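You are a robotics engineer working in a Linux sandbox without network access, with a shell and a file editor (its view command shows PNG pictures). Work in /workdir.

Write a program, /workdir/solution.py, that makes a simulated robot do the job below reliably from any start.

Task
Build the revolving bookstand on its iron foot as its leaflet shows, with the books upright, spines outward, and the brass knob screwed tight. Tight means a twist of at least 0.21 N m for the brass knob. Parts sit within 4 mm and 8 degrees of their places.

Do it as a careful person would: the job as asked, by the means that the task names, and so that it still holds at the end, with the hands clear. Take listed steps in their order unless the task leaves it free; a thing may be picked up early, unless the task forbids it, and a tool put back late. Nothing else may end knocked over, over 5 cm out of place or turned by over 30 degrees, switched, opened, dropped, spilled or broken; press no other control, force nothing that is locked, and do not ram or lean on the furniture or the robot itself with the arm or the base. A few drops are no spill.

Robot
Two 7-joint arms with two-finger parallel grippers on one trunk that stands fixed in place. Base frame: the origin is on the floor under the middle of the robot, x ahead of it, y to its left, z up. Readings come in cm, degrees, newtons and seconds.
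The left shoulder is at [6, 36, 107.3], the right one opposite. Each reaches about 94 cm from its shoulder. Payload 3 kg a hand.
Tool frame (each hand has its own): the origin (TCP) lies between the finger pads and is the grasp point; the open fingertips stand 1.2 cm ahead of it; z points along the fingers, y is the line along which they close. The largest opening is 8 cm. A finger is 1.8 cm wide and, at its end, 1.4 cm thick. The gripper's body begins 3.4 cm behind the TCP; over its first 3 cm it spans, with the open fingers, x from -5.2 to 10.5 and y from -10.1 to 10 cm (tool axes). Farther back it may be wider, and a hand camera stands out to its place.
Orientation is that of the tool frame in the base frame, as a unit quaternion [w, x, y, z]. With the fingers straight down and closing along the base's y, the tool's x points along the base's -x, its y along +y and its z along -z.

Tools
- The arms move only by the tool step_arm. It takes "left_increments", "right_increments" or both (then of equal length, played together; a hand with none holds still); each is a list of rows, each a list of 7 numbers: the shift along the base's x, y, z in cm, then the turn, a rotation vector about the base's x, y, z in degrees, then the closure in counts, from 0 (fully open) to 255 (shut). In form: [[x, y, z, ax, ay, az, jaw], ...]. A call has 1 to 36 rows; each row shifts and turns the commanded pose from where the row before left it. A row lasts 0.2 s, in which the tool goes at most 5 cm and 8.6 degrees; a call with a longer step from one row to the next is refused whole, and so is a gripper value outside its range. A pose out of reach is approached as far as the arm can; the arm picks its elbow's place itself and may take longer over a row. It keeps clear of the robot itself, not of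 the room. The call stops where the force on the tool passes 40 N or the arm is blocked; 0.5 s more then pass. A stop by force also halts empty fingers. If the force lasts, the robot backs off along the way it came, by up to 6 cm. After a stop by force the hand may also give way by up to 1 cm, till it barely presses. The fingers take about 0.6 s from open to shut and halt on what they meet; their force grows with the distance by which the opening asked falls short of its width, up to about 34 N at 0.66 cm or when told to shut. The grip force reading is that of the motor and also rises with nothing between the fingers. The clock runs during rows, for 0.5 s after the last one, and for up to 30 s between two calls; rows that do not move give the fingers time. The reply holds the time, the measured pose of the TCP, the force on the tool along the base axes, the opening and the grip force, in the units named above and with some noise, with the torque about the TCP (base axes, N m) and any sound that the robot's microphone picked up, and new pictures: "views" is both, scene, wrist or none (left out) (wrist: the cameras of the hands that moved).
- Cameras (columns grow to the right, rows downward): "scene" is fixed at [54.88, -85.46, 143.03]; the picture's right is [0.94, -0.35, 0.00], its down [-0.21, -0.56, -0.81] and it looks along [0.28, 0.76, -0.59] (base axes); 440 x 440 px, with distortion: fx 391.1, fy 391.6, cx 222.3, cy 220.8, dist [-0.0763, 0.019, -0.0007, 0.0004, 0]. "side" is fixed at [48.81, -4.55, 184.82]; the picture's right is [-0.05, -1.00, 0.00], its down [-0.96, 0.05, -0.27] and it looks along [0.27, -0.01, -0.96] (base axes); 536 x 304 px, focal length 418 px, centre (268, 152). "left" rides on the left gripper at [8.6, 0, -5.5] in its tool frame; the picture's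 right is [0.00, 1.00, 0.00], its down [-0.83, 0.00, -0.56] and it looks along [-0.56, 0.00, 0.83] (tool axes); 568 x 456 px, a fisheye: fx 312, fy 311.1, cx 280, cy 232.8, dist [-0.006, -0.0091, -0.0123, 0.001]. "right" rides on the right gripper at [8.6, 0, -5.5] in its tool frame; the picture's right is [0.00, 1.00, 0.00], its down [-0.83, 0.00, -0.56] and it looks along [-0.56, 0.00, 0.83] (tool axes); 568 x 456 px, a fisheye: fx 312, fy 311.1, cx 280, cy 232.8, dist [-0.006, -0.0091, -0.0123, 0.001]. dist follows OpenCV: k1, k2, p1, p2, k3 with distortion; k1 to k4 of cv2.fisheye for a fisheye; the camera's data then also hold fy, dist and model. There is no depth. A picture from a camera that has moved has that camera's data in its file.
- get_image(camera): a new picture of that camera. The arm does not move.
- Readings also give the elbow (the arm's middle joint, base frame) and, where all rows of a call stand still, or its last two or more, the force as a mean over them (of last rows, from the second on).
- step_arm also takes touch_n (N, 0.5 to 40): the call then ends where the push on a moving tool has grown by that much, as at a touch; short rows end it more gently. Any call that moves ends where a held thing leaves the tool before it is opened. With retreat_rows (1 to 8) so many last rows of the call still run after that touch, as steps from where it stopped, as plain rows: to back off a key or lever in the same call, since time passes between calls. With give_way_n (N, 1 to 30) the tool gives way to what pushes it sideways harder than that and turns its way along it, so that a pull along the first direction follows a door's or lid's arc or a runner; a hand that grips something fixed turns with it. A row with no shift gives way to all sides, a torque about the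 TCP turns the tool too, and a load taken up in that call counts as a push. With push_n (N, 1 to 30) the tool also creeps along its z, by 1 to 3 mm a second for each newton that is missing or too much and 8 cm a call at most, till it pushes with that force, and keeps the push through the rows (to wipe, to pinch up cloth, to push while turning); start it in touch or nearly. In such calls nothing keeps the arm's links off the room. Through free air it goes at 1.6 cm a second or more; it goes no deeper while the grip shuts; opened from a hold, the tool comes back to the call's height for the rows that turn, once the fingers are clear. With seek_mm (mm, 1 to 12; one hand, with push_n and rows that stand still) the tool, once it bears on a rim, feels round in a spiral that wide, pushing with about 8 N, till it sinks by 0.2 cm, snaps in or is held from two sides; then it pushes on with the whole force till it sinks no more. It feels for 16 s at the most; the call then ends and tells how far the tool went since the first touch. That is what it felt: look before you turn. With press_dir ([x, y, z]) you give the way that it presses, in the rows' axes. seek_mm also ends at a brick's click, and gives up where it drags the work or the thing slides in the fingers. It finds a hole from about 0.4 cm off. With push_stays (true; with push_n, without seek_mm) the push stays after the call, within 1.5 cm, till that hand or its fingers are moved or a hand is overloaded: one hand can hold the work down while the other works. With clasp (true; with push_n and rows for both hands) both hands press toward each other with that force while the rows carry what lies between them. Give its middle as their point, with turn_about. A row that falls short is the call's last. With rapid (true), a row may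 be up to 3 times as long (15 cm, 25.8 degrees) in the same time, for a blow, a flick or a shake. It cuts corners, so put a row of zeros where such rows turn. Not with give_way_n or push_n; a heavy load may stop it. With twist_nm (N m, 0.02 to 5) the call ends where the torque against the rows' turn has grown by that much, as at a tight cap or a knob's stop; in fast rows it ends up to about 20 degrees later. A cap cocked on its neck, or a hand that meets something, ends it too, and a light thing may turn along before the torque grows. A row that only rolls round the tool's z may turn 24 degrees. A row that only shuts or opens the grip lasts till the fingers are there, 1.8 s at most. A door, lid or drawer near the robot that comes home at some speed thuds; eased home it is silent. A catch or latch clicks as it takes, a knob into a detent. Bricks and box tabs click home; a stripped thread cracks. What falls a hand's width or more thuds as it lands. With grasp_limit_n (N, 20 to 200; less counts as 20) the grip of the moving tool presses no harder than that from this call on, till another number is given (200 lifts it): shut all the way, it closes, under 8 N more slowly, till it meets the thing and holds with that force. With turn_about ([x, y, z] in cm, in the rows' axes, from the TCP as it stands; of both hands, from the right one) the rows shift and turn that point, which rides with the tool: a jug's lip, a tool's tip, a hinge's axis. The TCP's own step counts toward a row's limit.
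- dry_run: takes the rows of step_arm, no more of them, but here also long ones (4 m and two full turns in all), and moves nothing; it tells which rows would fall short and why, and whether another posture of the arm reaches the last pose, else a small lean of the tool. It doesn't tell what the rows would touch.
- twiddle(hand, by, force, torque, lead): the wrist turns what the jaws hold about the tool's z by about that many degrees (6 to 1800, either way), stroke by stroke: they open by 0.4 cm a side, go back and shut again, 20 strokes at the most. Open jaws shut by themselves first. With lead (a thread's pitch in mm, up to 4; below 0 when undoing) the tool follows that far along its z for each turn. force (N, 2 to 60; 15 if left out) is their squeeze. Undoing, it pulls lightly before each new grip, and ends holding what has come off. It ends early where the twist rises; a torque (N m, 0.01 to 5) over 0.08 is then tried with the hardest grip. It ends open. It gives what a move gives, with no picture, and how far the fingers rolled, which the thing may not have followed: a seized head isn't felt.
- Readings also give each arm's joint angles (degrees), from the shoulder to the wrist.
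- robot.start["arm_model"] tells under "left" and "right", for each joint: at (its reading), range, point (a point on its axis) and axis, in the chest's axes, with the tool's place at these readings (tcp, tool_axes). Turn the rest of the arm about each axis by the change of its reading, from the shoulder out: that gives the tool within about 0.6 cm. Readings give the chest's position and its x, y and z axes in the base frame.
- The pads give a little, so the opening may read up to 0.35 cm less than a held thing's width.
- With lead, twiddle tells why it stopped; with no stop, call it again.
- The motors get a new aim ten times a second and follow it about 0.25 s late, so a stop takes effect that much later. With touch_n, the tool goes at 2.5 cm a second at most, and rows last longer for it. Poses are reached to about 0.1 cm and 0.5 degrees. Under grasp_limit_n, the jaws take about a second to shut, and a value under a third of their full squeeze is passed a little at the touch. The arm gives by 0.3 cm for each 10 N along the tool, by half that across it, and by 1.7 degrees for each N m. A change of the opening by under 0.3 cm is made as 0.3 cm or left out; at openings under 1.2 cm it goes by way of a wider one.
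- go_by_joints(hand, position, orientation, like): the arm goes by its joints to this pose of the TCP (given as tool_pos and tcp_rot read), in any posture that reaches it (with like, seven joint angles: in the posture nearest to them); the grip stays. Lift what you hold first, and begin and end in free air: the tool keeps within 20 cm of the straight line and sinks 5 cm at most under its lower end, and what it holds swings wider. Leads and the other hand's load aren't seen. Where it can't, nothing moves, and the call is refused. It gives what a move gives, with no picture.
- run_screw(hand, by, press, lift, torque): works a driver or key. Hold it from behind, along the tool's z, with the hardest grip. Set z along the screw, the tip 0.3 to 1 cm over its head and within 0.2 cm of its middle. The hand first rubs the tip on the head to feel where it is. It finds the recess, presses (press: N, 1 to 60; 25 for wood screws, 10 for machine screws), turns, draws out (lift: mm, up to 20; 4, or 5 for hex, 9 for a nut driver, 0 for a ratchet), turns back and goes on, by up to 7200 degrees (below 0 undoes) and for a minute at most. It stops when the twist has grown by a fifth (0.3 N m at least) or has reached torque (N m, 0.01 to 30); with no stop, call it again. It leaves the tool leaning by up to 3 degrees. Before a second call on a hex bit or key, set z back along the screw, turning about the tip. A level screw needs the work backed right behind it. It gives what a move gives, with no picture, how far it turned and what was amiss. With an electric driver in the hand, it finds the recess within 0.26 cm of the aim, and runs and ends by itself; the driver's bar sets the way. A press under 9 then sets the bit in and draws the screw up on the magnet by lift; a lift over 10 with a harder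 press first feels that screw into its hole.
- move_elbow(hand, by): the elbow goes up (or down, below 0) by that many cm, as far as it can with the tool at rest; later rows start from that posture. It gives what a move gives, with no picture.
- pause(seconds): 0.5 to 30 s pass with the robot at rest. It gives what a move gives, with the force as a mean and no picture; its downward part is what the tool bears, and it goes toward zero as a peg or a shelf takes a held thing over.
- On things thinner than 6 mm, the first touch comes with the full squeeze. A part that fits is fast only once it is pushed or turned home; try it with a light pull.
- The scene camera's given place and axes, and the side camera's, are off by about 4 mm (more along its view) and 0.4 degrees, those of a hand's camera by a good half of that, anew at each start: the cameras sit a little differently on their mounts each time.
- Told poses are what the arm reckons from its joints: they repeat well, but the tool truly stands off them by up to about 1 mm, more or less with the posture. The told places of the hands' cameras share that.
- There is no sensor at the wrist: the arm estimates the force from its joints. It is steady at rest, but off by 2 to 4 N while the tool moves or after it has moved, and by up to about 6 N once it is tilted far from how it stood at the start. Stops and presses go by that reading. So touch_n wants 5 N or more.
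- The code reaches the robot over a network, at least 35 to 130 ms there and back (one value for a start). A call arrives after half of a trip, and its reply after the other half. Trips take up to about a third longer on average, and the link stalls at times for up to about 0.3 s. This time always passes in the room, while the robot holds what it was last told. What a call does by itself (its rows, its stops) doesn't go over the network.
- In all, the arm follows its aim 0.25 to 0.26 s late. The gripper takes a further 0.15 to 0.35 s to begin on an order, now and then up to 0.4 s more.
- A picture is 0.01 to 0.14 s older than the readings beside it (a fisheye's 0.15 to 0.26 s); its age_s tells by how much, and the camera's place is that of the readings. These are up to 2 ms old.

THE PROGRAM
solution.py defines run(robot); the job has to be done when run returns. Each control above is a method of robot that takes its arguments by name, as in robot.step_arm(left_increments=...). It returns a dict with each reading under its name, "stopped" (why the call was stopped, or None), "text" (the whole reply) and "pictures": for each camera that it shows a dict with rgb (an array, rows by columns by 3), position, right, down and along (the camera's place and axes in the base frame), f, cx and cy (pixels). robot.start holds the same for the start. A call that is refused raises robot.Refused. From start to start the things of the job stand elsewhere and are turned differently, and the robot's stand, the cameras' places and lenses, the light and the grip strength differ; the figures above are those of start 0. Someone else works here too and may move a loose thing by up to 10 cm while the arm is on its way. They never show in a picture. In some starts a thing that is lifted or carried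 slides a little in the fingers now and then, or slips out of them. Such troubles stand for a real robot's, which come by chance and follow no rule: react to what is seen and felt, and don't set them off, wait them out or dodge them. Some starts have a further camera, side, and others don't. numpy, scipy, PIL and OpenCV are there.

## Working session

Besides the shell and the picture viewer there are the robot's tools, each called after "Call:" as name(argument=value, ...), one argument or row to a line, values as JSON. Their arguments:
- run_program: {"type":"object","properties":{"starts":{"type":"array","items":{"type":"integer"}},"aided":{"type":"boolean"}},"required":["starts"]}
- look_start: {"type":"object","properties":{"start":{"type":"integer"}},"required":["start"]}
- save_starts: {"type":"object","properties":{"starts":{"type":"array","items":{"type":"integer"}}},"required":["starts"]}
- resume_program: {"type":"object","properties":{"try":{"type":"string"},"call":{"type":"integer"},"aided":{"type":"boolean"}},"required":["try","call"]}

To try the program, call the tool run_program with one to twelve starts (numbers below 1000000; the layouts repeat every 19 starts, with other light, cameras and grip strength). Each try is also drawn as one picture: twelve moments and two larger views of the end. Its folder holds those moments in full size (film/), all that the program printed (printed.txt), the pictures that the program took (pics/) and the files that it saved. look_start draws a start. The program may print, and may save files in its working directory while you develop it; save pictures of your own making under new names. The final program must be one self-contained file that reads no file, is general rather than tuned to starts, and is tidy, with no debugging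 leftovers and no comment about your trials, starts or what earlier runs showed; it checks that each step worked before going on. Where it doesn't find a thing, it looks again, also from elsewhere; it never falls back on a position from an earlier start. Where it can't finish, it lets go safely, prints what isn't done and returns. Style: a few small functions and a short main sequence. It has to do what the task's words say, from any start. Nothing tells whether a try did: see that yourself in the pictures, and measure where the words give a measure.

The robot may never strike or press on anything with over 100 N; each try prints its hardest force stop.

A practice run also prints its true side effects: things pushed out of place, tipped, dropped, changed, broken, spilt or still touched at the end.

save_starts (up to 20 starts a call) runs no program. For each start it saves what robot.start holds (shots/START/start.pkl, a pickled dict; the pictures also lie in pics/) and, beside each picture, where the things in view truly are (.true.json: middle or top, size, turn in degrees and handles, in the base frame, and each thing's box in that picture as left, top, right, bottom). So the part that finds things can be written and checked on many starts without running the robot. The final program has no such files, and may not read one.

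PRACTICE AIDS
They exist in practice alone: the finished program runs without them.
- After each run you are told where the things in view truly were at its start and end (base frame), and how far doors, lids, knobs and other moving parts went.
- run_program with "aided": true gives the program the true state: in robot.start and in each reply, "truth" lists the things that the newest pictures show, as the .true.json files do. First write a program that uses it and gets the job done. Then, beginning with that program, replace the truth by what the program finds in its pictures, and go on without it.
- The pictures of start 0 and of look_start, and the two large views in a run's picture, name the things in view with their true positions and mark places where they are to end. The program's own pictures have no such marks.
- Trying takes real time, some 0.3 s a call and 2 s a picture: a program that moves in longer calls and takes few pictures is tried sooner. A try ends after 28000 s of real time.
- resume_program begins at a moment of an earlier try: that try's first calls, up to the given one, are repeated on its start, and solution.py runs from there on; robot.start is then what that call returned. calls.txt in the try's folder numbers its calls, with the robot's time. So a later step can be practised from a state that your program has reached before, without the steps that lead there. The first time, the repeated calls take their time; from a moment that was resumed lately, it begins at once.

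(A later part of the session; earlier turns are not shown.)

```bash
cd /workdir && cat src/a_base.py src/b_shapes.py src/c_vision.py
```

```text
"""Build the revolving bookstand with two arms and their hand cameras.

Lengths are in cm and angles in degrees, in the base frame; poses are 4 x 4 matrices.
"""
import collections
import contextlib
import functools
import itertools

import cv2
import numpy as np
from scipy import linalg, ndimage, optimize, spatial
from scipy.spatial.transform import Rotation


class Trouble(Exception):
    """A step didn't go as planned."""


class Slip(Trouble):
    def __init__(self, part):
        super().__init__(f"the {part} slipped out of the fingers")
        self.part = part


# ---------------------------------------------------------------- geometry

def shift(x=0.0, y=0.0, z=0.0):
    pose = np.eye(4)
    pose[:3, 3] = x, y, z
    return pose


def turn(x=0.0, y=0.0, z=0.0):
    """The pose of a rotation vector."""
    pose = np.eye(4)
    pose[:3, :3] = Rotation.from_rotvec([x, y, z], degrees=True).as_matrix()
    return pose


def spins(step, stop=360):
    return np.array([turn(z=angle) for angle in np.arange(0, stop, step)])


def carry_points(pose, points):
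    return points @ np.swapaxes(pose[..., :3, :3], -1, -2) + pose[..., None, :3, 3]


def nudged(pose, step):
    """The pose shifted by step[:3] and turned about its own origin by step[3:]."""
    moved = turn(*step[3:]) @ pose
    moved[:3, 3] = pose[:3, 3] + step[:3]
    return moved


def step_between(start, end):
    spin = Rotation.from_matrix(end[:3, :3] @ start[:3, :3].T)
    return np.r_[end[:3, 3] - start[:3, 3], spin.as_rotvec(degrees=True)]


def length(vectors):
    return np.linalg.norm(vectors, axis=-1)


def unit(vectors):
    return vectors / np.maximum(length(vectors), 1e-9)[..., None]


def dot(a, b):
    return np.sum(a * b, axis=-1)


def wrap(angle, period=360):
    return (angle + period / 2) % period - period / 2


def tilt_of(pose):
    return np.degrees(np.arccos(np.clip(pose[..., 2, 2], -1, 1)))


def yaw_of(pose):
    return np.degrees(np.arctan2(pose[..., 1, 0] - pose[..., 0, 1], pose[..., 0, 0] + pose[..., 1, 1]))


UP = np.array([0.0, 0.0, 1.0])
FINGERS_DOWN = np.diag([-1.0, 1.0, -1.0, 1.0])
inverse = np.linalg.inv


def hand_pose(x, y, z, yaw=0.0, pitch=0.0):
    """Fingers down and the camera looking towards yaw; pitch leans the fingertips that way too."""
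    return shift(x, y, z) @ turn(z=yaw) @ turn(y=-pitch) @ FINGERS_DOWN


# ---------------------------------------------------------------- shapes

TABLE, MAT, BASKET = 74.05, 74.9, 84.0
ROUND = np.array([(np.cos(a), np.sin(a)) for a in np.radians(np.arange(0, 360, 15))])
SQUARE = np.array([(1, 1), (-1, 1), (-1, -1), (1, -1)], float)


def patch(xs, ys, zs):
    return np.stack(np.meshgrid(xs, ys, zs), -1).reshape(-1, 3).astype(float)


def box_points(middle, half, spacing):
    """Points all over the faces of a box."""
    grid = patch(*(np.linspace(-h, h, int(2 * h / spacing) + 2) for h in half))
    return middle + grid[(np.abs(grid) >= half).any(1)]


def inside(points, boxes, margin=0.0):
    return (np.abs(points[..., None, :] - boxes[:, 0]) < boxes[:, 1] + margin).all(-1).any(-1)


class Shape:
    """A part's edges, points on its surface, and boxes inside it that hide what lies behind.

    A body is an outline, scaled by a profile of (size, height) from bottom to top. A mark is the
    rim (outline, height) of a hole. The part looks the same after each turn by period."""

    def __init__(self, period, bodies, marks=()):
        self.period, self.edges, self.cloud, self.cores = period, [], [], []
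        for outline, profile in bodies:
            self.add_body(outline, np.array([(0, profile[0][1]), *profile, (0, profile[-1][1])], float))
        for outline, height in marks:
            corners = np.c_[outline, np.full(len(outline), height)]
            for start, end in zip(corners, np.roll(corners, -1, 0)):
                self.add_edge(start, end, UP, UP, True)
        self.points, self.tangents, self.one_face, self.other_face, self.sharp, self.weights = (
            np.array(column) for column in zip(*self.edges))
        self.cloud, self.cores = np.vstack(self.cloud), np.array(self.cores)
        self.height, self.radius = self.cloud[:, 2].max(), length(self.cloud - self.cloud.mean(0)).max()
        self.sparse = self.cloud[np.unique(np.round(self.cloud / 0.6), axis=0, return_index=True)[1]]
        self.inner = np.vstack([middle + patch(*(np.linspace(-h, h, int(4 * h) + 4)[1:-1] for h in half))
                                for middle, half in self.cores])
        self.flips = np.array([np.eye(4), turn(z=180), *(shift(z=self.height) @ [turn(x=180), turn(y=180)])])

    def add_edge(self, start, end, one_face, other_face, sharp=False):
        span = length(end - start)
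        count = int(np.ceil(span / 0.6))
        for share in (np.arange(count) + 0.5) / max(count, 1):
            self.edges.append((start + share * (end - start), unit(end - start), one_face, other_face,
                               sharp or one_face @ other_face < 0.6, span / count))

    def add_body(self, outline, profile):
        mesh = np.array([np.c_[size * outline, np.full(len(outline), z)] for size, z in profile])
        ahead = np.roll(mesh, -1, 1)
        faces = unit(np.cross(ahead[1:] - mesh[:-1], mesh[1:] - ahead[:-1]))
        for i, k in np.ndindex(faces.shape[:2]):
            if i:
                self.add_edge(mesh[i, k], ahead[i, k], faces[i - 1, k], faces[i, k])
            if profile[i + 1, 1] > profile[i, 1]:
                self.add_edge(mesh[i, k], mesh[i + 1, k], faces[i, k - 1], faces[i, k])
            quad = np.array([[mesh[i, k], ahead[i, k]], [mesh[i + 1, k], ahead[i + 1, k]]])
            across, along = (int(length(np.diff(quad, axis=axis)).max() / 0.22) + 2 for axis in (1, 0))
            self.cloud.append(np.linspace(*np.linspace(quad[:, 0], quad[:, 1], across, axis=1), along).reshape(-1, 3))
        inner = outline.max(0) * (1 if len(outline) == 4 else 0.68)
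        for (size, low), (next_size, high) in zip(profile, profile[1:]):
            if high > low + 0.3:
                self.cores.append([(0, 0, (low + high) / 2), (*inner * min(size, next_size), (high - low) / 2)])

    def outline(self, pose, eye):
        """Points, tangents and lengths of the edges that face the eye."""
        sight = carry_points(inverse(pose), eye[None]) - self.points
        one, other = dot(self.one_face, sight) > 0, dot(self.other_face, sight) > 0
        shown = np.where(self.sharp, one | other, one != other)
        return carry_points(pose, self.points[shown]), self.tangents[shown] @ pose[:3, :3].T, self.weights[shown]

    def resting(self, rotation, floor=MAT):
        return shift(z=floor - (self.cloud @ rotation[2, :3]).min()) @ rotation


def slab(width, thickness, height):
    return Shape(180, [(SQUARE * [width / 2, thickness / 2], [(1, 0), (1, height)])])


QUARTERS = spins(90)
SOCKETS = [(outline @ quarter[:2, :2].T, 1.4) for quarter in QUARTERS
           for outline in (SQUARE * [2.835, 0.435] + [4.475, 1.095], ROUND * 0.4 + 6.6)]
SHAPES = {
    "table": Shape(180, [(SQUARE, [(1, -1), (1, 0)])], [(SQUARE * [21, 48.5], 0)]),
    "mat": slab(32.8, 81.9, MAT - TABLE),
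    "divider rack": slab(16.9, 7.6, 1.25),
    "post rack": slab(16.9, 4, 1.3),
    "shelf": Shape(90, [(SQUARE, [(7.5, 0), (7.5, 1.4), (1.5, 1.4), (1.5, 10), (0.88, 10), (0.88, 12)]),
                        (ROUND, [(0.36, 12), (0.36, 13.4)])], SOCKETS),
    "top": Shape(90, [(SQUARE, [(7.5, 0), (7.5, 0.77), (2, 0.77), (2, 2.17)])], [(SQUARE * 0.93, 2.17)]),
    "foot": Shape(0, [(ROUND, [(6.2, 0), (6.2, 0.45), (4.5, 1.65), (4.5, 2.05), (0.6, 2.05), (0.6, 4.9), (0.45, 5.1)])]),
    "stand": Shape(0, [(ROUND, [(9, 2), (9, 12.8)])]),
    "book": slab(5.5, 3, 7.6),
    "divider": slab(5.6, 0.8, 9.5),
    "post": Shape(0, [(ROUND, [(0.36, 0), (0.36, 0.9), (0.6, 0.9), (0.6, 1.7), (0.49, 2.7), (0.58, 4.8),
                               (0.48, 7.7), (0.6, 8.7), (0.6, 9.4)])]),
    "knob": Shape(0, [(ROUND, [(1.5, 0), (1.5, 1.4), (0.65, 1.65), (0.55, 2.15), (0.85, 2.7), (0.7, 3.1), (0.19, 3.6)])]),
}


def hand_boxes(opening):
    """The hand as boxes (middle, half size) in its tool frame."""
    boxes = [[(0, 0, -7), (2.1, 10.3, 3.6)], [(-3.7, 0, -6.7), (1.6, 2, 2.1)], [(8.95, 0, -6.9), (1.75, 1.3, 1.95)],
             [(0, 0, -15), (4.6, 4.6, 4.5)]]
    for side in (1, -1):
        for out, z, half in ((0.75, 0.2, (0.9, 0.75, 1.02)), (1.4, -1.4, (1, 0.8, 0.6)), (1.75, -2.7, (1.1, 0.95, 0.7))):
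            boxes.append([(0, side * (opening / 2 + out), z), half])
    return np.array(boxes)


class Part:
    def __init__(self, kind, pose):
        self.kind, self.shape, self.pose, self.colour = kind, SHAPES[kind], pose, None
        self.support, self.seen, self.misfits = 0.0, 0.0, np.zeros((4, 4))

    def __str__(self):
        return f"{self.colour} {self.kind}" if self.colour else self.kind

    def middle(self):
        return self.pose[:3, 3] + self.pose[:3, 2] * self.shape.height / 2

    def cloud(self):
        return carry_points(self.pose, self.shape.cloud)

    def overlaps(self, other):
        """Whether the two would be inside each other."""
        small, large = sorted((self, other), key=lambda part: len(part.shape.inner))
        return inside(carry_points(inverse(large.pose) @ small.pose, small.shape.inner), large.shape.cores).mean() > 0.25

    def is_at(self, pose, distance, angle):
        """Whether the part has this pose, or one that looks the same."""
        if length(self.middle() - pose[:3, 3] - pose[:3, 2] * self.shape.height / 2) > distance:
            return False
        turns = inverse(pose) @ self.pose @ symmetries(self.kind)
        return ((tilt_of(turns) < angle) & (np.abs(yaw_of(turns)) < (angle if self.shape.period else 180))).any()


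@functools.cache
def symmetries(kind):
    """The changes of a part's pose that make no difference."""
    shape = SHAPES[kind]
    if kind in ("book", "divider"):
        return shape.flips[:1 if kind == "book" else 4]
    return spins(shape.period or 15)


# ---------------------------------------------------------------- seeing

def hidden(eye, points, pose, boxes, margin=-0.04):
    """Which points the boxes, given in the frame of pose, hide from the eye."""
    back = inverse(pose)
    start = carry_points(back, eye[None])
    rays = (carry_points(back, points) - start + 1e-9)[:, None]
    low, high = ((boxes[:, 0] + side * (boxes[:, 1] + margin) - start) / rays for side in (-1, 1))
    enter, leave = np.minimum(low, high).max(-1), np.maximum(low, high).min(-1)
    return ((enter < leave) & (enter < 1) & (enter > 0)).any(1)


class View:
    """A picture of a hand's fisheye camera."""

    def __init__(self, picture, arm):
        self.arm, self.hand, self.fingers = arm, arm.pose, hand_boxes(arm.opening)
        self.rgb = np.asarray(picture["rgb"])
        self.focus, self.centre = np.array([picture["f"], picture["fy"]]), np.array([picture["cx"], picture["cy"]])
        self.angles = np.linspace(0, 1.25, 200)
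        self.radii = self.angles * np.polyval([*picture["dist"][::-1], 1], self.angles ** 2)
        left, _, right = np.linalg.svd(np.array([picture["right"], picture["down"], picture["along"]]).T)
        self.told = shift(*picture["position"])
        self.told[:3, :3] = left @ right
        self.smooth = cv2.GaussianBlur(self.rgb.astype(np.float32), (0, 0), 0.7)
        self.slopes = [cv2.Scharr(self.smooth, -1, *order, scale=1 / 32) for order in ((1, 0), (0, 1))]
        self.faint = 2 + 0.025 * cv2.GaussianBlur(self.smooth.max(2), (0, 0), 3)
        self.explained = np.zeros(self.faint.shape, np.uint8)

    @property
    def camera(self):
        return self.told @ self.arm.mount

    @property
    def eye(self):
        return self.camera[:3, 3]

    def project(self, points):
        local = (points - self.eye) @ self.camera[:3, :3]
        radius = np.interp(np.arctan2(length(local[:, :2]), local[:, 2]), self.angles, self.radii)
        return self.centre + self.focus * unit(local[:, :2]) * radius[:, None]

    def rays(self, pixels):
        flat = (pixels - self.centre) / self.focus
        angle = np.interp(length(flat), self.radii, self.angles)
        return np.c_[unit(flat) * np.sin(angle)[:, None], np.cos(angle)] @ self.camera[:3, :3].T

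    def shows(self, points, parts=()):
        """Which points are in the picture, near enough, and behind neither the hand nor the parts."""
        pixels, eye = self.project(points), self.eye
        shown = ((pixels > 4) & (pixels < np.array(self.rgb.shape[1::-1]) - 5)).all(1)
        shown &= (length((pixels - self.centre) / self.focus) < 1.02) & (length(points - eye) < 55)
        shown[shown] = ~hidden(eye, points[shown], self.hand, self.fingers, 0.08)
        for part in parts:
            if shown.any() and length(np.cross(unit(points[shown] - eye), part.middle() - eye)).min() < part.shape.radius + 2:
                shown[shown] = ~hidden(eye, points[shown], part.pose, part.shape.cores)
        return shown

    def explain(self, parts):
        """Mark the edges of these parts, so that they don't count for any other."""
        self.explained[:] = 0
        for index, _, points, tangents, weights in visible_edges(parts, [self], ()):
            ends = [self.project(carry_points(parts[index].pose, points + side * weights[:, None] * tangents))
                    for side in (-0.6, 0.6)]
            cv2.polylines(self.explained, np.int32(np.round(np.stack(ends, 1))), False, 1, 3)

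    def unexplained(self, pixels):
        return self.explained[tuple(np.round(pixels).astype(int).T[::-1])] == 0

    def edge_pixels(self):
        """The pixels on edges, but for the hand's, and the picture's slope at each."""
        slope_x, slope_y = (np.int16(16 * slope / self.faint[..., None]) for slope in self.slopes)
        rows, columns = np.nonzero(cv2.Canny(slope_x, slope_y, 6, 12, L2gradient=True))
        pixels, slopes = np.c_[columns, rows], np.stack([slope_x[rows, columns], slope_y[rows, columns]], -1) / 16
        keep = self.shows(self.eye + 25 * self.rays(pixels))
        return pixels[keep], slopes[np.arange(len(rows)), length(slopes).argmax(1)][keep]

    def white(self):
        """The colour of the pale mat in this light."""
        spots = np.insert(GRID[40:140:5, 80:340:5], 2, MAT, axis=2).reshape(-1, 3)
        colours = self.colours(spots[self.shows(spots)])
        colours = colours[(colours.max(1) < 250) & (colours.max(1) > 60)]
        if len(colours) < 20:
            return np.ones(3)
        colours /= colours.mean(1, keepdims=True)
        return np.median(colours[colours[:, 2] >= np.median(colours[:, 2])], 0)

    def colours(self, points):
        return self.sample(self.smooth, self.project(points)[:, None])[:, 0] if len(points) else np.zeros((0, 3))

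    @staticmethod
    def sample(image, pixels):
        return cv2.remap(image, pixels.astype(np.float32), None, cv2.INTER_CUBIC, borderMode=cv2.BORDER_REPLICATE)

    def find_edges(self, points, tangents, reach):
        """Seek each edge within reach pixels: normals, offsets along them, pixel sizes, clearness from 0 to 1."""
        normals = unit(np.cross(points - self.eye, tangents))
        pixels = self.project(points)
        along = unit(self.project(points + 0.01 * tangents) - pixels)
        across = along[:, ::-1] * [1, -1]
        size = 0.01 / dot(self.project(points + 0.01 * normals) - pixels, across)
        steps = np.arange(-reach - 1, reach + 2)
        line = pixels[:, None] + steps[:, None] * across[:, None]
        slopes = np.stack([sum(self.sample(slope, line + k * along[:, None]) for k in (-1.5, 0, 1.5)) / 3
                           for slope in self.slopes], -1)
        strength, skew = (length(dot(slopes, way[:, None, None])) for way in (across, along))
        clear = np.clip((strength - skew) / self.sample(self.faint, pixels[:, None]), 0, None)[:, 1:-1] ** 2
        before, here, after = strength[:, :-2], strength[:, 1:-1], strength[:, 2:]
        clear = clear / (1 + clear) * (here > before) * (here >= after)
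        offsets = steps[1:-1] + (before - after) / np.minimum(2 * (before + after - 2 * here), -1e-6)
        best = np.arange(len(points)), np.argmax(clear / (1 + (offsets / (0.7 * reach)) ** 2), 1)
        return normals, np.where(clear[best] > 0, offsets[best], 0) * size, np.abs(size), clear[best]


# How far a part may have shifted and turned, along and about x, y and z.
RESTING = (1, 1, 0.02, 0.05, 0.05, 10)
LOOSE = (1, 1, 1, 10, 10, 10)
MOUNT_PLAY = (0.1, 0.1, 0.2, 0.15, 0.15, 0.15)


def stiffness_of(play, pose, frame):
    """What holds a pose where it is, if it has that play along the frame's axes and about its origin."""
    change = np.eye(6)
    if frame is not None:
        change[:3, 3:] = np.radians(np.cross(np.eye(3), frame[:3, 3] - pose[:3, 3]).T)
        change = linalg.block_diag(frame[:3, :3].T, frame[:3, :3].T) @ change
    return change.T / np.square(play) @ change


def balanced(found, total):
    """The share of the edges that was found, as a geometric mean over their directions: a part isn't
    borne out by one long line that happens to run along it."""
    share, prior = np.trace(found) / (np.trace(total) + 2), 0.03 * np.trace(total) + 0.5
    return np.cbrt(np.linalg.det(found + prior * share * np.eye(3)) / np.linalg.det(total + prior * np.eye(3)))


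def fit(parts, views, scene=(), play=RESTING, frame=None, reaches=(5, 4, 3, 2, 2), calibrate=False):
    """Move the parts till their edges lie on those in the views, and rate how many of them do.

    With calibrate the cameras' mounts are fitted too."""
    arms = list({view.arm.side: view.arm for view in views}.values()) if calibrate else []
    starts = [part.pose for part in parts] + [np.eye(4)] * len(arms)
    stiffness = linalg.block_diag(*[stiffness_of(play, part.pose, frame) for part in parts],
                                  *[stiffness_of(MOUNT_PLAY, arm.mount, None) for arm in arms])
    for step, reach in enumerate(reaches):
        if step in (0, len(reaches) - 2):
            seen = visible_edges(parts, views, scene)
        now = [part.pose for part in parts] + [arm.mount for arm in arms]
        matrix, pull = stiffness.copy(), stiffness @ np.concatenate(list(map(step_between, now, starts)))
        found, total = np.zeros((2, len(parts), 3, 3))
        for index, view, points, tangents, weights in seen:
            pose = parts[index].pose
            points = carry_points(pose, points)
            normals, offsets, size, clear = view.find_edges(points, tangents @ pose[:3, :3].T, reach)
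            slopes, slots = np.c_[normals, np.radians(np.cross(points - pose[:3, 3], normals))], 6 * index + np.arange(6)
            if calibrate:
                told = view.told[:3, :3]
                slopes = np.c_[slopes, -normals @ told, -np.radians(np.cross(points - view.eye, normals)) @ told]
                slots = np.r_[slots, 6 * (len(parts) + arms.index(view.arm)) + np.arange(6)]
            trust = weights * clear / (0.5 * size) ** 2 / (1 + (offsets / (0.3 * reach * size)) ** 2)
            matrix[np.ix_(slots, slots)] += slopes.T * trust @ slopes
            pull[slots] += slopes.T * trust @ offsets
            found[index] += tangents.T * weights * clear * np.exp(-(offsets / (size + 0.04)) ** 2) @ tangents
            total[index] += tangents.T * weights @ tangents
        steps = np.linalg.solve(matrix, pull).reshape(-1, 6)
        for index, part in enumerate(parts):
            part.pose = nudged(part.pose, steps[index])
            part.support, part.seen = balanced(found[index], total[index]), np.trace(total[index])
        for arm, change in zip(arms, steps[len(parts):]):
            arm.mount = nudged(arm.mount, change)


def refit(part, guesses, views, scene, *play):
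    """Fit the part from each of the guessed poses; a later guess wins only if it is clearly better."""
    trials = [Part(part.kind, pose) for pose in guesses]
    for trial in trials:
        fit([trial], views, [other for other in scene if other is not part], *play)
    best = max(trials, key=lambda trial: trial.support + 0.03 * (trial is trials[0]))
    part.pose, part.support, part.seen = best.pose, best.support, best.seen


def visible_edges(parts, views, scene):
    """For each part and view, the edges to be seen, in the part's own frame."""
    seen = []
    for (index, part), view in itertools.product(enumerate(parts), views):
        points, tangents, weights = part.shape.outline(part.pose, view.eye)
        shown = view.shows(points, dict.fromkeys([*parts, *scene]))
        shown[shown] = view.unexplained(view.project(points[shown]))
        if shown.any():
            back = inverse(part.pose)
            seen.append((index, view, carry_points(back, points[shown]), tangents[shown] @ back[:3, :3].T, weights[shown]))
    return seen


CORNER, CELL, CELLS = np.array([50.0, -60.0]), 0.25, (200, 420)
GRID = CORNER + CELL * np.stack(np.indices(CELLS), -1)


def cells_of(points):
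    index = np.round((points[..., :2] - CORNER) / CELL).astype(int)
    return tuple(np.clip(index[..., k], 0, CELLS[k] - 1) for k in (0, 1))


class Sweep:
    """Where, on each level over the bench, the views agree on an edge: one map for each level
    direction, and a last one for upright edges."""

    BINS = 12

    def __init__(self, views, known):
        self.levels = {}
        votes = [self.votes(view, known) for view in views]
        self.eyes, self.rays, self.bins, self.weights = map(np.concatenate, zip(*votes))
        spots = np.insert(GRID[::4, ::4], 2, MAT + 4, axis=2)
        cover = sum(view.shows(spots.reshape(-1, 3)) for view in views).reshape(spots.shape[:2])
        self.cover = cv2.resize(cv2.blur(np.float32(np.maximum(cover, 3)), (7, 7)), CELLS[::-1])

    def votes(self, view, known):
        """The view's edge pixels that no known part explains."""
        view.explain(known)
        pixels, slopes = view.edge_pixels
        rays, beside = view.rays(pixels), view.rays(pixels + unit(slopes[:, ::-1] * [1, -1]))
        keep = (rays[:, 2] < -0.45) & view.unexplained(pixels)
        rays, beside = (-ray[keep] / ray[keep, 2:] for ray in (rays, beside))
        clear = dot(slopes, slopes)[keep]
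        weights = length(beside - rays) * clear / (0.7 + clear)
        upright = (length(np.cross(unit(beside - rays), unit(rays * [1, 1, 0]))) < 0.2) & (length(rays[:, :2]) > 0.2)
        rays, bins = np.r_[rays, rays[upright]], np.r_[self.bin(beside - rays), np.full(upright.sum(), self.BINS)]
        return np.tile(view.eye, (len(rays), 1)), rays, bins, np.r_[weights, 1.5 * weights[upright]]

    def bin(self, directions):
        level = np.round(np.arctan2(directions[:, 1], directions[:, 0]) / np.pi * self.BINS).astype(int) % self.BINS
        return np.where(np.abs(directions[:, 2]) > 0.97, self.BINS, level)

    def level(self, index):
        if index not in self.levels:
            drop = self.eyes[:, 2] - index * CELL
            size = (self.BINS + 1, *CELLS)
            cells = np.ravel_multi_index((self.bins, *cells_of(self.eyes + self.rays * drop[:, None])), size)
            votes = np.bincount(cells, self.weights * drop / CELL, np.prod(size)).reshape(size)
            votes = np.pad(np.float32(votes[:, 1:-1, 1:-1]), ((0, 0), (1, 1), (1, 1))) / self.cover
            votes[:-1] += 0.6 * (np.roll(votes[:-1], 1, 0) + np.roll(votes[:-1], -1, 0))
            votes = np.array([cv2.GaussianBlur(v, (0, 0), 0.7) - cv2.GaussianBlur(v, (0, 0), 3) for v in votes])
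            self.levels[index] = np.int8(120 * np.tanh(3 * votes))
        return self.levels[index]

    def score(self, shape, pose):
        """How well the shape's edges meet the votes, with the pose shifted to each cell."""
        tangents = shape.tangents @ pose[:3, :3].T
        facing = np.maximum(shape.one_face @ pose[2, :3], shape.other_face @ pose[2, :3])
        smooth = np.where(np.abs(tangents[:, 2]) > 0.9, 0.02, 0.3) * (np.abs(facing) < 0.4)
        weights = shape.weights * np.where(shape.sharp, np.clip(0.4 + facing, 0, 1), smooth)
        picks = np.searchsorted(np.cumsum(weights), (np.arange(100) + 0.5) / 100 * weights.sum())
        cells = np.round(carry_points(pose, shape.points[picks]) / CELL).astype(int)
        total = np.zeros(CELLS, np.int16)
        for (x, y, z), direction in zip(cells, self.bin(tangents[picks])):
            total[max(-x, 0):CELLS[0] - x, max(-y, 0):CELLS[1] - y] += (
                self.level(z)[direction, max(x, 0):CELLS[0] + x, max(y, 0):CELLS[1] + y])
        return total

    def proposals(self, parts, poses, count):
        """The best places for a group of parts, lying as in one of the poses."""
        best, which = np.zeros(CELLS, np.int16), np.zeros(CELLS, int)
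        for index, pose in enumerate(poses):
            score = sum(self.score(part.shape, pose @ part.pose) // len(parts) for part in parts)
            which[score > best] = index
            best = np.maximum(best, score)
        peaks = np.argwhere((best == ndimage.maximum_filter(best, 7)) & (best > 0))
        peaks = peaks[np.argsort(-best[tuple(peaks.T)])[:count]]
        return [shift(*GRID[i, j]) @ poses[which[i, j]] for i, j in peaks]
```

```bash
cd /workdir && cat src/d_arm.py src/e_books.py src/f_find.py src/g_plan.py
```

```text
# ---------------------------------------------------------------- arms

class Arm:
    """One arm: where it can go, and moves that keep track of its commanded pose."""

    UPPER, FORE, FORE_BEND, WRIST_OFFSET, WRIST_TO_TCP = 32.66, 39.28, 12.1, 8.8, 21.04

    def __init__(self, robot, side):
        self.robot, self.side = robot, side
        self.sign = 1 if side == "left" else -1
        model = robot.start["arm_model"][side]
        self.shoulder = np.add(robot.start["chest position"], model["point"][0])
        self.roll_range = model["range"][6]
        self.jaw, self.mount = 0, np.eye(4)
        self.load = self.hold = self.source = None
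        self.read(robot.start)
        self.aim = self.pose

    def read(self, reply):
        w, x, y, z = reply[self.side + "_tcp_rot"]
        self.pose = shift(*reply[self.side + "_tool_pos"])
        self.pose[:3, :3] = Rotation.from_quat([x, y, z, w]).as_matrix()
        self.opening = reply[self.side + "_opening"]
        self.force = np.array(reply[self.side + "_ft_force"])
        self.roll = reply[self.side + "_joint angles"][6]
        self.stopped = reply["stopped"] or ("out of reach" if "hand out of reach" in reply["text"] else None)
        if self.load:
            self.load.pose = self.pose @ self.hold

    def posture(self, poses):
        """With the elbow up: the wrist's distance from the shoulder, its bend and its roll."""
        fingers = poses[..., :3, 2]
        flange = poses[..., :3, 3] - self.WRIST_TO_TCP * fingers - self.shoulder
        forearm = unit(flange * [1, 1, 0]) - 0.6 * UP
        for _ in range(4):
            outward = unit(forearm - dot(forearm, fingers)[..., None] * fingers)
            wrist = flange - self.WRIST_OFFSET * outward
            span = length(wrist)
            cosine = (span ** 2 + self.FORE ** 2 - self.UPPER ** 2) / (2 * span * self.FORE)
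            slope = np.arcsin(wrist[..., 2] / span) - np.arccos(np.clip(cosine, -1, 1)) - np.radians(self.FORE_BEND)
            forearm = unit(wrist * [1, 1, 0]) * np.cos(slope)[..., None] + UP * np.sin(slope)[..., None]
        bend = np.degrees(np.arccos(np.clip(dot(forearm, fingers), -1, 1)))
        roll = np.degrees(np.arctan2(-dot(outward, poses[..., :3, 1]), -dot(outward, poses[..., :3, 0])))
        middle = np.mean(self.roll_range)
        return span, bend, middle + wrap(self.sign * roll - middle)

    def reaches(self, poses, reserve=0.7):
        span, bend, roll = self.posture(poses)
        low, high = self.roll_range
        return (span < self.UPPER + self.FORE - reserve) & (bend > 14) & (roll > low + 8) & (roll < high - 8)

    def coordinates(self, pose):
        """Position, lean and yaw of a hand pose, the yaw unwound as the wrist has to take it."""
        upright = pose @ FINGERS_DOWN
        bearing = pose[:2, 3] - self.shoulder[:2]
        rough = np.degrees(np.arctan2(bearing[1], bearing[0])) + self.sign * self.posture(pose)[2]
        lean = unit(np.cross(UP, upright[:3, 2]))[:2] * tilt_of(upright)
        return np.r_[pose[:3, 3], lean, rough + wrap(yaw_of(upright) - rough)]

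    def between(self, start, end, stride=2.5):
        """Poses from start to end, a row apart."""
        first, last = self.coordinates(start), self.coordinates(end)
        count = int(np.ceil(max(length((last - first)[:3]) / stride, length((last - first)[3:]) / 7.5, 1)))
        steps = np.linspace(first, last, count + 1)[1:]
        leans = Rotation.from_rotvec(steps[:, 3:] * [1, 1, 0], degrees=True)
        poses = np.tile(np.eye(4), (count, 1, 1))
        poses[:, :3, :3] = (leans * Rotation.from_rotvec(steps[:, 3:] * UP, degrees=True)).as_matrix()
        poses[:, :3, 3] = steps[:, :3]
        return poses @ FINGERS_DOWN

    def rows(self, legs, stride):
        rows, last = [], self.aim
        for leg in legs:
            poses = np.reshape(leg, (-1, 4, 4))
            for waypoint in [*poses, poses[-1]]:
                for pose in self.between(last, waypoint, stride):
                    rows.append([*map(float, step_between(last, pose)), self.jaw])
                    last = pose
        return rows, last

    def move(self, *legs, stride=3.5, **options):
        """Go along the legs, each one pose or several, with a short halt after each. Tells whether
        the hand got to the end."""
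        rows, end = self.rows(legs or [self.aim], stride)
        for first in range(0, len(rows), 36):
            self.read(self.robot.step_arm(**{self.side + "_increments": rows[first:first + 36]}, **options))
            if self.stopped:
                break
        off = length(step_between(self.pose, end).reshape(2, 3))
        self.aim = self.pose if self.stopped or (off > (0.12, 0.7)).any() else end
        if self.load and self.opening < 0.3:
            lost, self.load = self.load, None
            raise Slip(lost)
        return not self.stopped and (off < (0.7, 3)).all()

    def go(self, *legs, **options):
        if not self.move(*legs, **options):
            raise Trouble(f"the {self.side} hand didn't get through ({self.stopped})")

    def grip(self, opening):
        self.jaw = int(np.clip(round(255 * (1 - opening / 8)), 0, 255))
        self.move()

    def view(self):
        return View(self.robot.get_image(camera=self.side)["pictures"][self.side], self)


# ---------------------------------------------------------------- telling books apart

COVER = patch([-1.6, -0.8, 0, 0.8, 1.6], 1.5, [1.2, 1.8, 4.0, 6.1, 6.6])
SPINE = patch(2.75, [-0.7, 0.7], np.linspace(1.2, 6.6, 8))
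TITLE = np.r_[patch(np.linspace(-1.2, 1.2, 9), 1.5, 5.1), patch([-0.1, 0, 0.1], 1.5, [2.75, 2.9, 3.05])]

# Logarithms of red over green, blue over green and brightness: the cloths in the leaflet's order, then paper.
COLOURS = ["red", "blue", "yellow", "green"]
TINTS = np.array([(0.8, 0, 3.7), (-0.18, 0.48, 3.85), (0.22, -0.95, 4.1), (-0.25, -0.24, 3.65), (0.04, -0.07, 4.55)])


def sightings(views, scene, pose, points, axis):
    """For each view of a face: how good the view is, and the white-balanced colours (NaN where hidden)."""
    points = carry_points(pose, points)
    for view in views:
        sight = view.eye - points.mean(0)
        facing = unit(sight) @ pose[:3, axis]
        shown = view.shows(points, scene) if facing > 0.15 else np.zeros(1)
        if shown.mean() > 0.3:
            yield (shown.mean() * (25 * facing / length(sight)) ** 2,
                   np.where(shown[:, None], view.colours(points) / view.white, np.nan))


def tint_misfits(views, scene, pose, points, axis):
    """How far a face is from each of the tints."""
    misfits = np.zeros(len(TINTS))
    for weight, colours in sightings(views, scene, pose, points, axis):
        red, green, blue = np.log(np.nanmedian(colours, 0).clip(0) + 8)
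        misfits += weight * length((TINTS - [red - green, blue - green, (red + green + blue) / 3]) * [1, 0.8, 0.5])
    return misfits


def title_misfit(views, scene, pose):
    """Below 0 if there is print where this pose puts the title, above 0 if the cover is plain there."""
    misfit = 0.0
    for weight, colours in sightings(views, scene, pose, np.r_[TITLE, TITLE + 0.75 * UP, TITLE - 0.75 * UP], 1):
        ink, above, below = colours[:, :2].mean(1).reshape(3, -1)
        contrast = ((2 * ink - above - below) / (above + below + 20))[~np.isnan(ink + above + below)]
        if len(contrast) > 4:
            misfit += weight * (0.04 - min(abs(contrast.mean()), 0.12))
    return misfit


def read_book(book, views, scene):
    """Add what the views tell of colour, spine and head; then flip the pose so that x points to
    the spine and z to the head."""
    poses = book.pose @ book.shape.flips
    backs = np.array([tint_misfits(views, scene, pose, SPINE, 0) for pose in poses[:2]])
    covers = sum(tint_misfits(views, scene, pose, COVER, 1) for pose in poses[:2])
    titles = np.array([title_misfit(views, scene, pose) for pose in poses])
    book.misfits += np.tile(covers[:4] + backs[:, :4] + backs[::-1, 4:], (2, 1)) + titles[:, None]
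    best = np.argmin(book.misfits.min(1) - 0.008 * poses[:, 2, 2])
    book.pose, book.misfits = poses[best], book.misfits[np.arange(4) ^ best]


def name_colours(books):
    """There are two books of each colour."""
    for index, slot in zip(*optimize.linear_sum_assignment(np.repeat([book.misfits[0] for book in books], 2, 1))):
        books[index].colour = COLOURS[slot // 2]


# ---------------------------------------------------------------- finding the parts

COUNTS = {"shelf": 1, "top": 1, "foot": 1, "mat": 1, "table": 1, "divider rack": 1, "post rack": 1,
          "book": 8, "divider": 4, "post": 4, "knob": 1}
FIXTURES = ("table", "mat", "divider rack", "post rack")
SIDES = {"book": [turn(x=90), turn(y=90)], "divider": [turn(x=90), turn(y=90)], "post": [turn(x=90)],
         "knob": [turn(x=17), turn(x=28), turn(x=90), turn(x=103)], "shelf": [turn(x=115)], "top": [turn(x=180)]}
SURE, LIKELY, POSSIBLE = 0.48, 0.36, 0.28


def headings(shape, side):
    """The side turned every way about the vertical that looks different."""
    period = shape.period if abs(side[2, 2]) > 0.999 or shape.period == 180 else 360
    return spins(min(30 / shape.radius, 20), period or 1) @ side


def standing(kind):
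    """Poses of a part that stands on the bench."""
    shape = SHAPES[kind]
    if kind in ("table", "mat"):
        return [shift(z=TABLE) @ turn(z=yaw) for yaw in np.arange(-5, 5, 0.7)]
    return [shift(z=floor) @ way for way in headings(shape, np.eye(4)) for floor in (MAT, TABLE)[:1 + (kind == "knob")]]


def lying(kind):
    """Poses of a part that lies flat, on the bench or on another part."""
    shape = SHAPES[kind]
    return [shape.resting(way, MAT + height) for side in [np.eye(4), *SIDES.get(kind, [])]
            for way in headings(shape, side) for height in (-0.85, 0, 1, 3.4, 7.6, 12.8)]


def leaning(kind):
    """Poses of a part at any slant."""
    shape = SHAPES[kind]
    step, steepest = min(55 / shape.radius, 20), 45 if kind in ("shelf", "top", "foot") else 91
    sides = [turn(x=tilt) @ roll for tilt in np.arange(step, steepest + 30 * (not shape.period), step)
             for roll in spins(15, shape.period or 1)]
    return [shape.resting(yaw @ side, MAT + height) for side in sides for yaw in spins(step) for height in (0, 3.4)]


class Search:
    """Makes out the parts in a set of views. Ghosts are finds that have proved wrong."""

    def __init__(self, views, ghosts=(), flat=False):
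        self.views, self.ghosts, self.flat, self.found, self.candidates = views, ghosts, flat, [], []

    def missing(self, kind):
        return COUNTS[kind] - sum(part.kind == kind for part in self.found)

    def settle(self, part, scene):
        """Fit a part as resting where it is put, unless it clearly tilts or lies at another height."""
        others = [other for other in scene if other is not part]
        fit([part], self.views, others)
        if not self.flat and part.kind not in FIXTURES and part.support > 0.12:
            loose = Part(part.kind, part.pose)
            fit([loose], self.views, others, LOOSE)
            if loose.support > part.support + 0.04:
                part.pose, part.support = loose.pose, loose.support

    def consider(self, candidates, scene, least):
        """Take the best candidates, as far as they are wanted and have room."""
        for part in candidates:
            self.settle(part, scene)
        self.candidates = sorted(self.candidates + candidates, key=lambda part: -part.support)
        for part in self.candidates:
            if (part.support > least and self.missing(part.kind) and not any(map(part.overlaps, self.found))
                    and not any(ghost.kind == part.kind and part.is_at(ghost.pose, 1, 15) for ghost in self.ghosts)):
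                self.found.append(part)

    def seek(self, stances, kinds, least=SURE):
        sweep, known = None, None
        for kind in filter(self.missing, kinds):
            if known != len(self.found):
                sweep, known = Sweep(self.views, self.found), len(self.found)
            poses = sweep.proposals([Part(kind, np.eye(4))], stances(kind), 2 * self.missing(kind) + 8)
            self.consider([Part(kind, pose) for pose in poses], self.found, least)

    def seek_rack(self, kind):
        """Find a rack together with the parts in it."""
        rack = Part(kind, np.eye(4))
        for rack.pose in Sweep(self.views, self.found).proposals([rack, *rack_parts(rack)], standing(kind), 1):
            group = [rack, *rack_parts(rack)]
            self.consider(group, self.found + group, POSSIBLE)


def rack_parts(rack):
    """The parts as they would stand in a full rack."""
    kind, lift = ("divider", 0.2) if rack.kind == "divider rack" else ("post", 0.5)
    return [Part(kind, rack.pose @ shift(x, 0, lift) @ turn(z=90)) for x in (-6.45, -2.15, 2.15, 6.45)]


def calibrate(views):
    """Fit the cameras' mounts on the large parts that stand on the mat, and return those."""
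    search = Search(views, flat=True)
    for kinds in (("shelf", "top", "foot"), ("book",)):
        search.seek(standing, kinds, POSSIBLE)
        for view in views:
            view.explain([])
        for _ in range(2):
            fit(search.found, views, reaches=(6, 5, 4, 3, 2, 2), calibrate=True)
    return search.found


# ---------------------------------------------------------------- planning

# Where a part may be held: the point between the pads, whether they close along its x rather than
# its y, its width there, the hand's leans relative to it, and what speaks against that hold.
SLIGHT, ANY = range(-30, 31, 15), range(-180, 180, 15)
HOLDS = {
    "foot": [((0, 0, 3.7), False, 1.2, SLIGHT, 0)],
    "shelf": [((0, 0, 11.55), False, 1.76, SLIGHT, 0), ((0, 0, 8.5), False, 3, ANY, 3)],
    "top": [((0, 0, 2.4), False, 4, SLIGHT, 0)],
    "knob": [((0, 0, 1.35), False, 3, [0], 0), ((0, 0, 1.1), False, 3, ANY, 1)],
    "divider": [((0, 0, 9.4), False, 0.8, SLIGHT, 0), ((0, 0, 8.6), True, 5.6, ANY, 1), ((0, 0, 4.75), True, 5.6, ANY, 1)],
    "post": [((0, 0, 9.0), False, 1.2, ANY, 0), ((0, 0, 4.8), False, 1.2, ANY, 1)],
    "book": [((2.45, 0, 7), False, 3, [0], 0), ((0, 0, 6.4), False, 3, SLIGHT, 0.5)]
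    + [((x, 0, z), False, 3, ANY, 1) for x in (-1.7, 1.7) for z in (1.1, 3.8, 6.5)]
    + [((0, 0, z), True, 5.5, ANY, 1) for z in (1.1, 3.8, 6.5)],
}
GAP, BACKED = 1.3, shift(z=-3.5)
Grasps = collections.namedtuple("Grasps", "poses widths costs final")
Goal = collections.namedtuple("Goal", "poses entry relief cost place", defaults=(0, None))
Plan = collections.namedtuple("Plan", "cost part arm grasp width pose goal spin", defaults=(None, None, 0))


@functools.cache
def hand_cloud(opening):
    boxes = hand_boxes(opening)
    return np.float32(np.vstack([box_points(*box, spacing) for box, spacing in zip(boxes, [0.9, 1, 0.9, 2] + [0.6] * 6)]))


@functools.cache
def grasps_of(kind):
    """The hand's poses in the part's frame. Only those of the first hold serve to put it in its place."""
    shape, found = SHAPES[kind], []
    for index, (point, crosswise, width, leans, cost) in enumerate(HOLDS[kind]):
        for yaw, lean in itertools.product((0, 180) if kind == "book" else (0,), leans):
            grasp = hand_pose(*point, yaw + 90 * crosswise, lean)
            if not inside(carry_points(inverse(grasp), shape.sparse), hand_boxes(width + GAP)[:4], 0.3).any():
                found.append((grasp, width, cost, index == 0))
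    return Grasps(*map(np.array, zip(*found)))


class Relief:
    """The height of the bench and of all that is on it, widened by a margin."""

    def __init__(self, clouds, margin=0.25):
        points = np.vstack(clouds)
        heights = np.where(GRID[..., 0] > 95.3, BASKET, TABLE)
        np.maximum.at(heights, cells_of(points), points[:, 2])
        size = 2 * round(margin / CELL) + 1
        self.heights = cv2.dilate(heights, cv2.getStructuringElement(cv2.MORPH_ELLIPSE, (size, size)))

    def clearance(self, poses, cloud):
        gaps = [np.zeros(0)]
        for first in range(0, len(poses), 200):
            points = carry_points(np.float32(poses[first:first + 200]), cloud)
            gaps.append((points[..., 2] - self.heights[cells_of(points)]).min(1))
        return np.concatenate(gaps)


def raised(hands, width, relief):
    """The hands lifted till they clear the relief, and by how much."""
    lifts = np.maximum(0.13 - relief.clearance(hands, hand_cloud(width + GAP)), 0)
    return hands + lifts[:, None, None] * (shift(z=1) - np.eye(4)), lifts


def rate(arm, goal, grasps, wanted):
    """For each pose of the goal and each wanted grasp, how awkward that is for the arm (inf: impossible)."""
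    hands = goal.poses[:, None] @ grasps.poses
    lean, skew = 180 - tilt_of(hands), np.abs(hands[..., 2, 1])
    costs = goal.cost + grasps.costs + lean / 15 + 8 * skew + np.maximum(-arm.sign * hands[..., 1, 3], 0) / 15
    fine = (lean < 62) & (skew < 0.55) & wanted
    if goal.place:
        fine &= grasps.final
        if goal.entry[:2].any():
            outward = unit(hands[..., :2, 0]) @ unit(goal.entry[:2])
            fine, costs = fine & (outward > 0.3), costs + 3 * (1 - outward)
    for moved in (hands, hands @ BACKED, shift(*goal.entry) @ hands):
        fine[fine] = arm.reaches(moved[fine])
    for width in set(grasps.widths):
        these = fine & (grasps.widths == width)
        clear, lifts = raised(hands[these], width, goal.relief)
        reserve = 0.05 if goal.place else 1.22 * np.abs(clear[:, 2, 2]) + 0.9 * np.abs(clear[:, 2, 0]) - 0.2
        costs[these] += 1.5 * lifts
        fine[these] = lifts <= reserve
        if goal.entry[:2].any():
            these &= fine
            fine[these] = goal.relief.clearance(shift(*goal.entry) @ hands[these], hand_cloud(width)) > 0.5
    return np.where(fine, costs, np.inf)


class Options:
    """The cheapest way to hold a part at each of some goals, for each arm and grasp."""

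    def __init__(self, arms, kind, goals, wanted):
        grasps, variants = grasps_of(kind), symmetries(kind)
        self.goals, self.costs = goals, np.full((len(goals), len(arms), len(grasps.poses)), np.inf)
        self.poses = np.zeros(self.costs.shape + (4, 4))
        for (g, goal), (a, arm) in itertools.product(enumerate(goals), enumerate(arms)):
            poses = (goal.poses[:, None] @ variants).reshape(-1, 4, 4)
            costs = rate(arm, goal._replace(poses=poses), grasps, np.broadcast_to(wanted, self.costs.shape[1:])[a])
            self.costs[g, a], self.poses[g, a] = costs.min(0), poses[costs.argmin(0)]


def plan_move(arms, part, relief, goals, stations, luck):
    """The first hop of the cheapest way to bring the part to one of the goals, if need be by
    putting it down at stations and taking it anew. luck varies the choice."""
    grasps = grasps_of(part.kind)
    start = Options(arms, part.kind, [Goal(part.pose[None], UP, relief)], True)
    taking = start.costs[0] + luck(start.costs[0].shape)
    ends = Options(arms, part.kind, goals + stations, bool(stations) | np.isfinite(taking))
    costs = ends.costs.copy()
    for _ in range(3 if stations else 0):
        onward = (ends.costs[len(goals):] + costs.min(0)).min((1, 2))
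        costs[len(goals):] = ends.costs[len(goals):] + onward[:, None, None] + 10
    costs += taking + luck((len(costs), 1, 1))
    if not np.isfinite(costs).any():
        return None
    end, arm, grasp = np.unravel_index(costs.argmin(), costs.shape)
    variant = inverse(part.pose) @ start.poses[0, arm, grasp]
    return Plan(costs.min(), part, arms[arm], variant @ grasps.poses[grasp], grasps.widths[grasp],
                ends.poses[end, arm, grasp] @ inverse(variant), ends.goals[end])


def heights_over(poses, cloud, relief):
    """A path's heights: one hump that clears the relief, with ramps to either side."""
    needs = ndimage.maximum_filter1d(poses[:, 2, 3] - relief.clearance(poses, cloud) + 1, 5, mode="nearest")
    needs[[0, -1]] = np.maximum(needs, poses[:, 2, 3])[[0, -1]]
    hump = np.minimum(np.maximum.accumulate(needs), np.maximum.accumulate(needs[::-1])[::-1])
    return (hump - 2 * np.abs(np.subtract(*np.indices((len(hump),) * 2)))).max(1)


def plan_route(arm, end, relief):
    """Poses that take the hand and its load from above where they are to above end. A load goes
    round things rather than over them, and stays away from the table's edge."""
    start, cloud = arm.aim, hand_cloud(round(arm.opening, 1))
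    straight = arm.between(start, end, 1)
    middle, routes = straight[(len(straight) - 1) // 2], []
    vias = [(-8, 0), (-8, 8 * arm.sign)]
    if arm.load:
        cloud = np.float32(np.r_[cloud, carry_points(arm.hold, arm.load.shape.sparse)])
        vias = [(start - end)[:2, 3] * share + (x, y) for share in (-0.3, 0, 0.3) for x in range(-12, 13, 4) for y in (-8, 0, 8)]
    for path in [[start, end]] + [[start, shift(*via) @ middle, end] for via in vias]:
        poses = np.vstack([start[None]] + [arm.between(one, other, 1.2) for one, other in zip(path, path[1:])])
        heights = heights_over(poses, cloud, relief)
        poses[:, 2, 3] = heights if arm.load else np.maximum(heights + 0.7, poses[:, 2, 3])
        cost = 0.1 * len(poses) + 0.5 * len(path) + 30 * (~arm.reaches(poses, 0.2)).any()
        if arm.load:
            cost += 0.5 * (heights.max() + heights.mean()) + 0.5 * max(62 - poses[:, 0, 3].min(), 0)
        routes.append((cost, poses))
    poses = min(routes, key=lambda route: route[0])[1]
    return poses[0], np.r_[poses[2:-1:2 if arm.load else 3], poses[-1:]]
```

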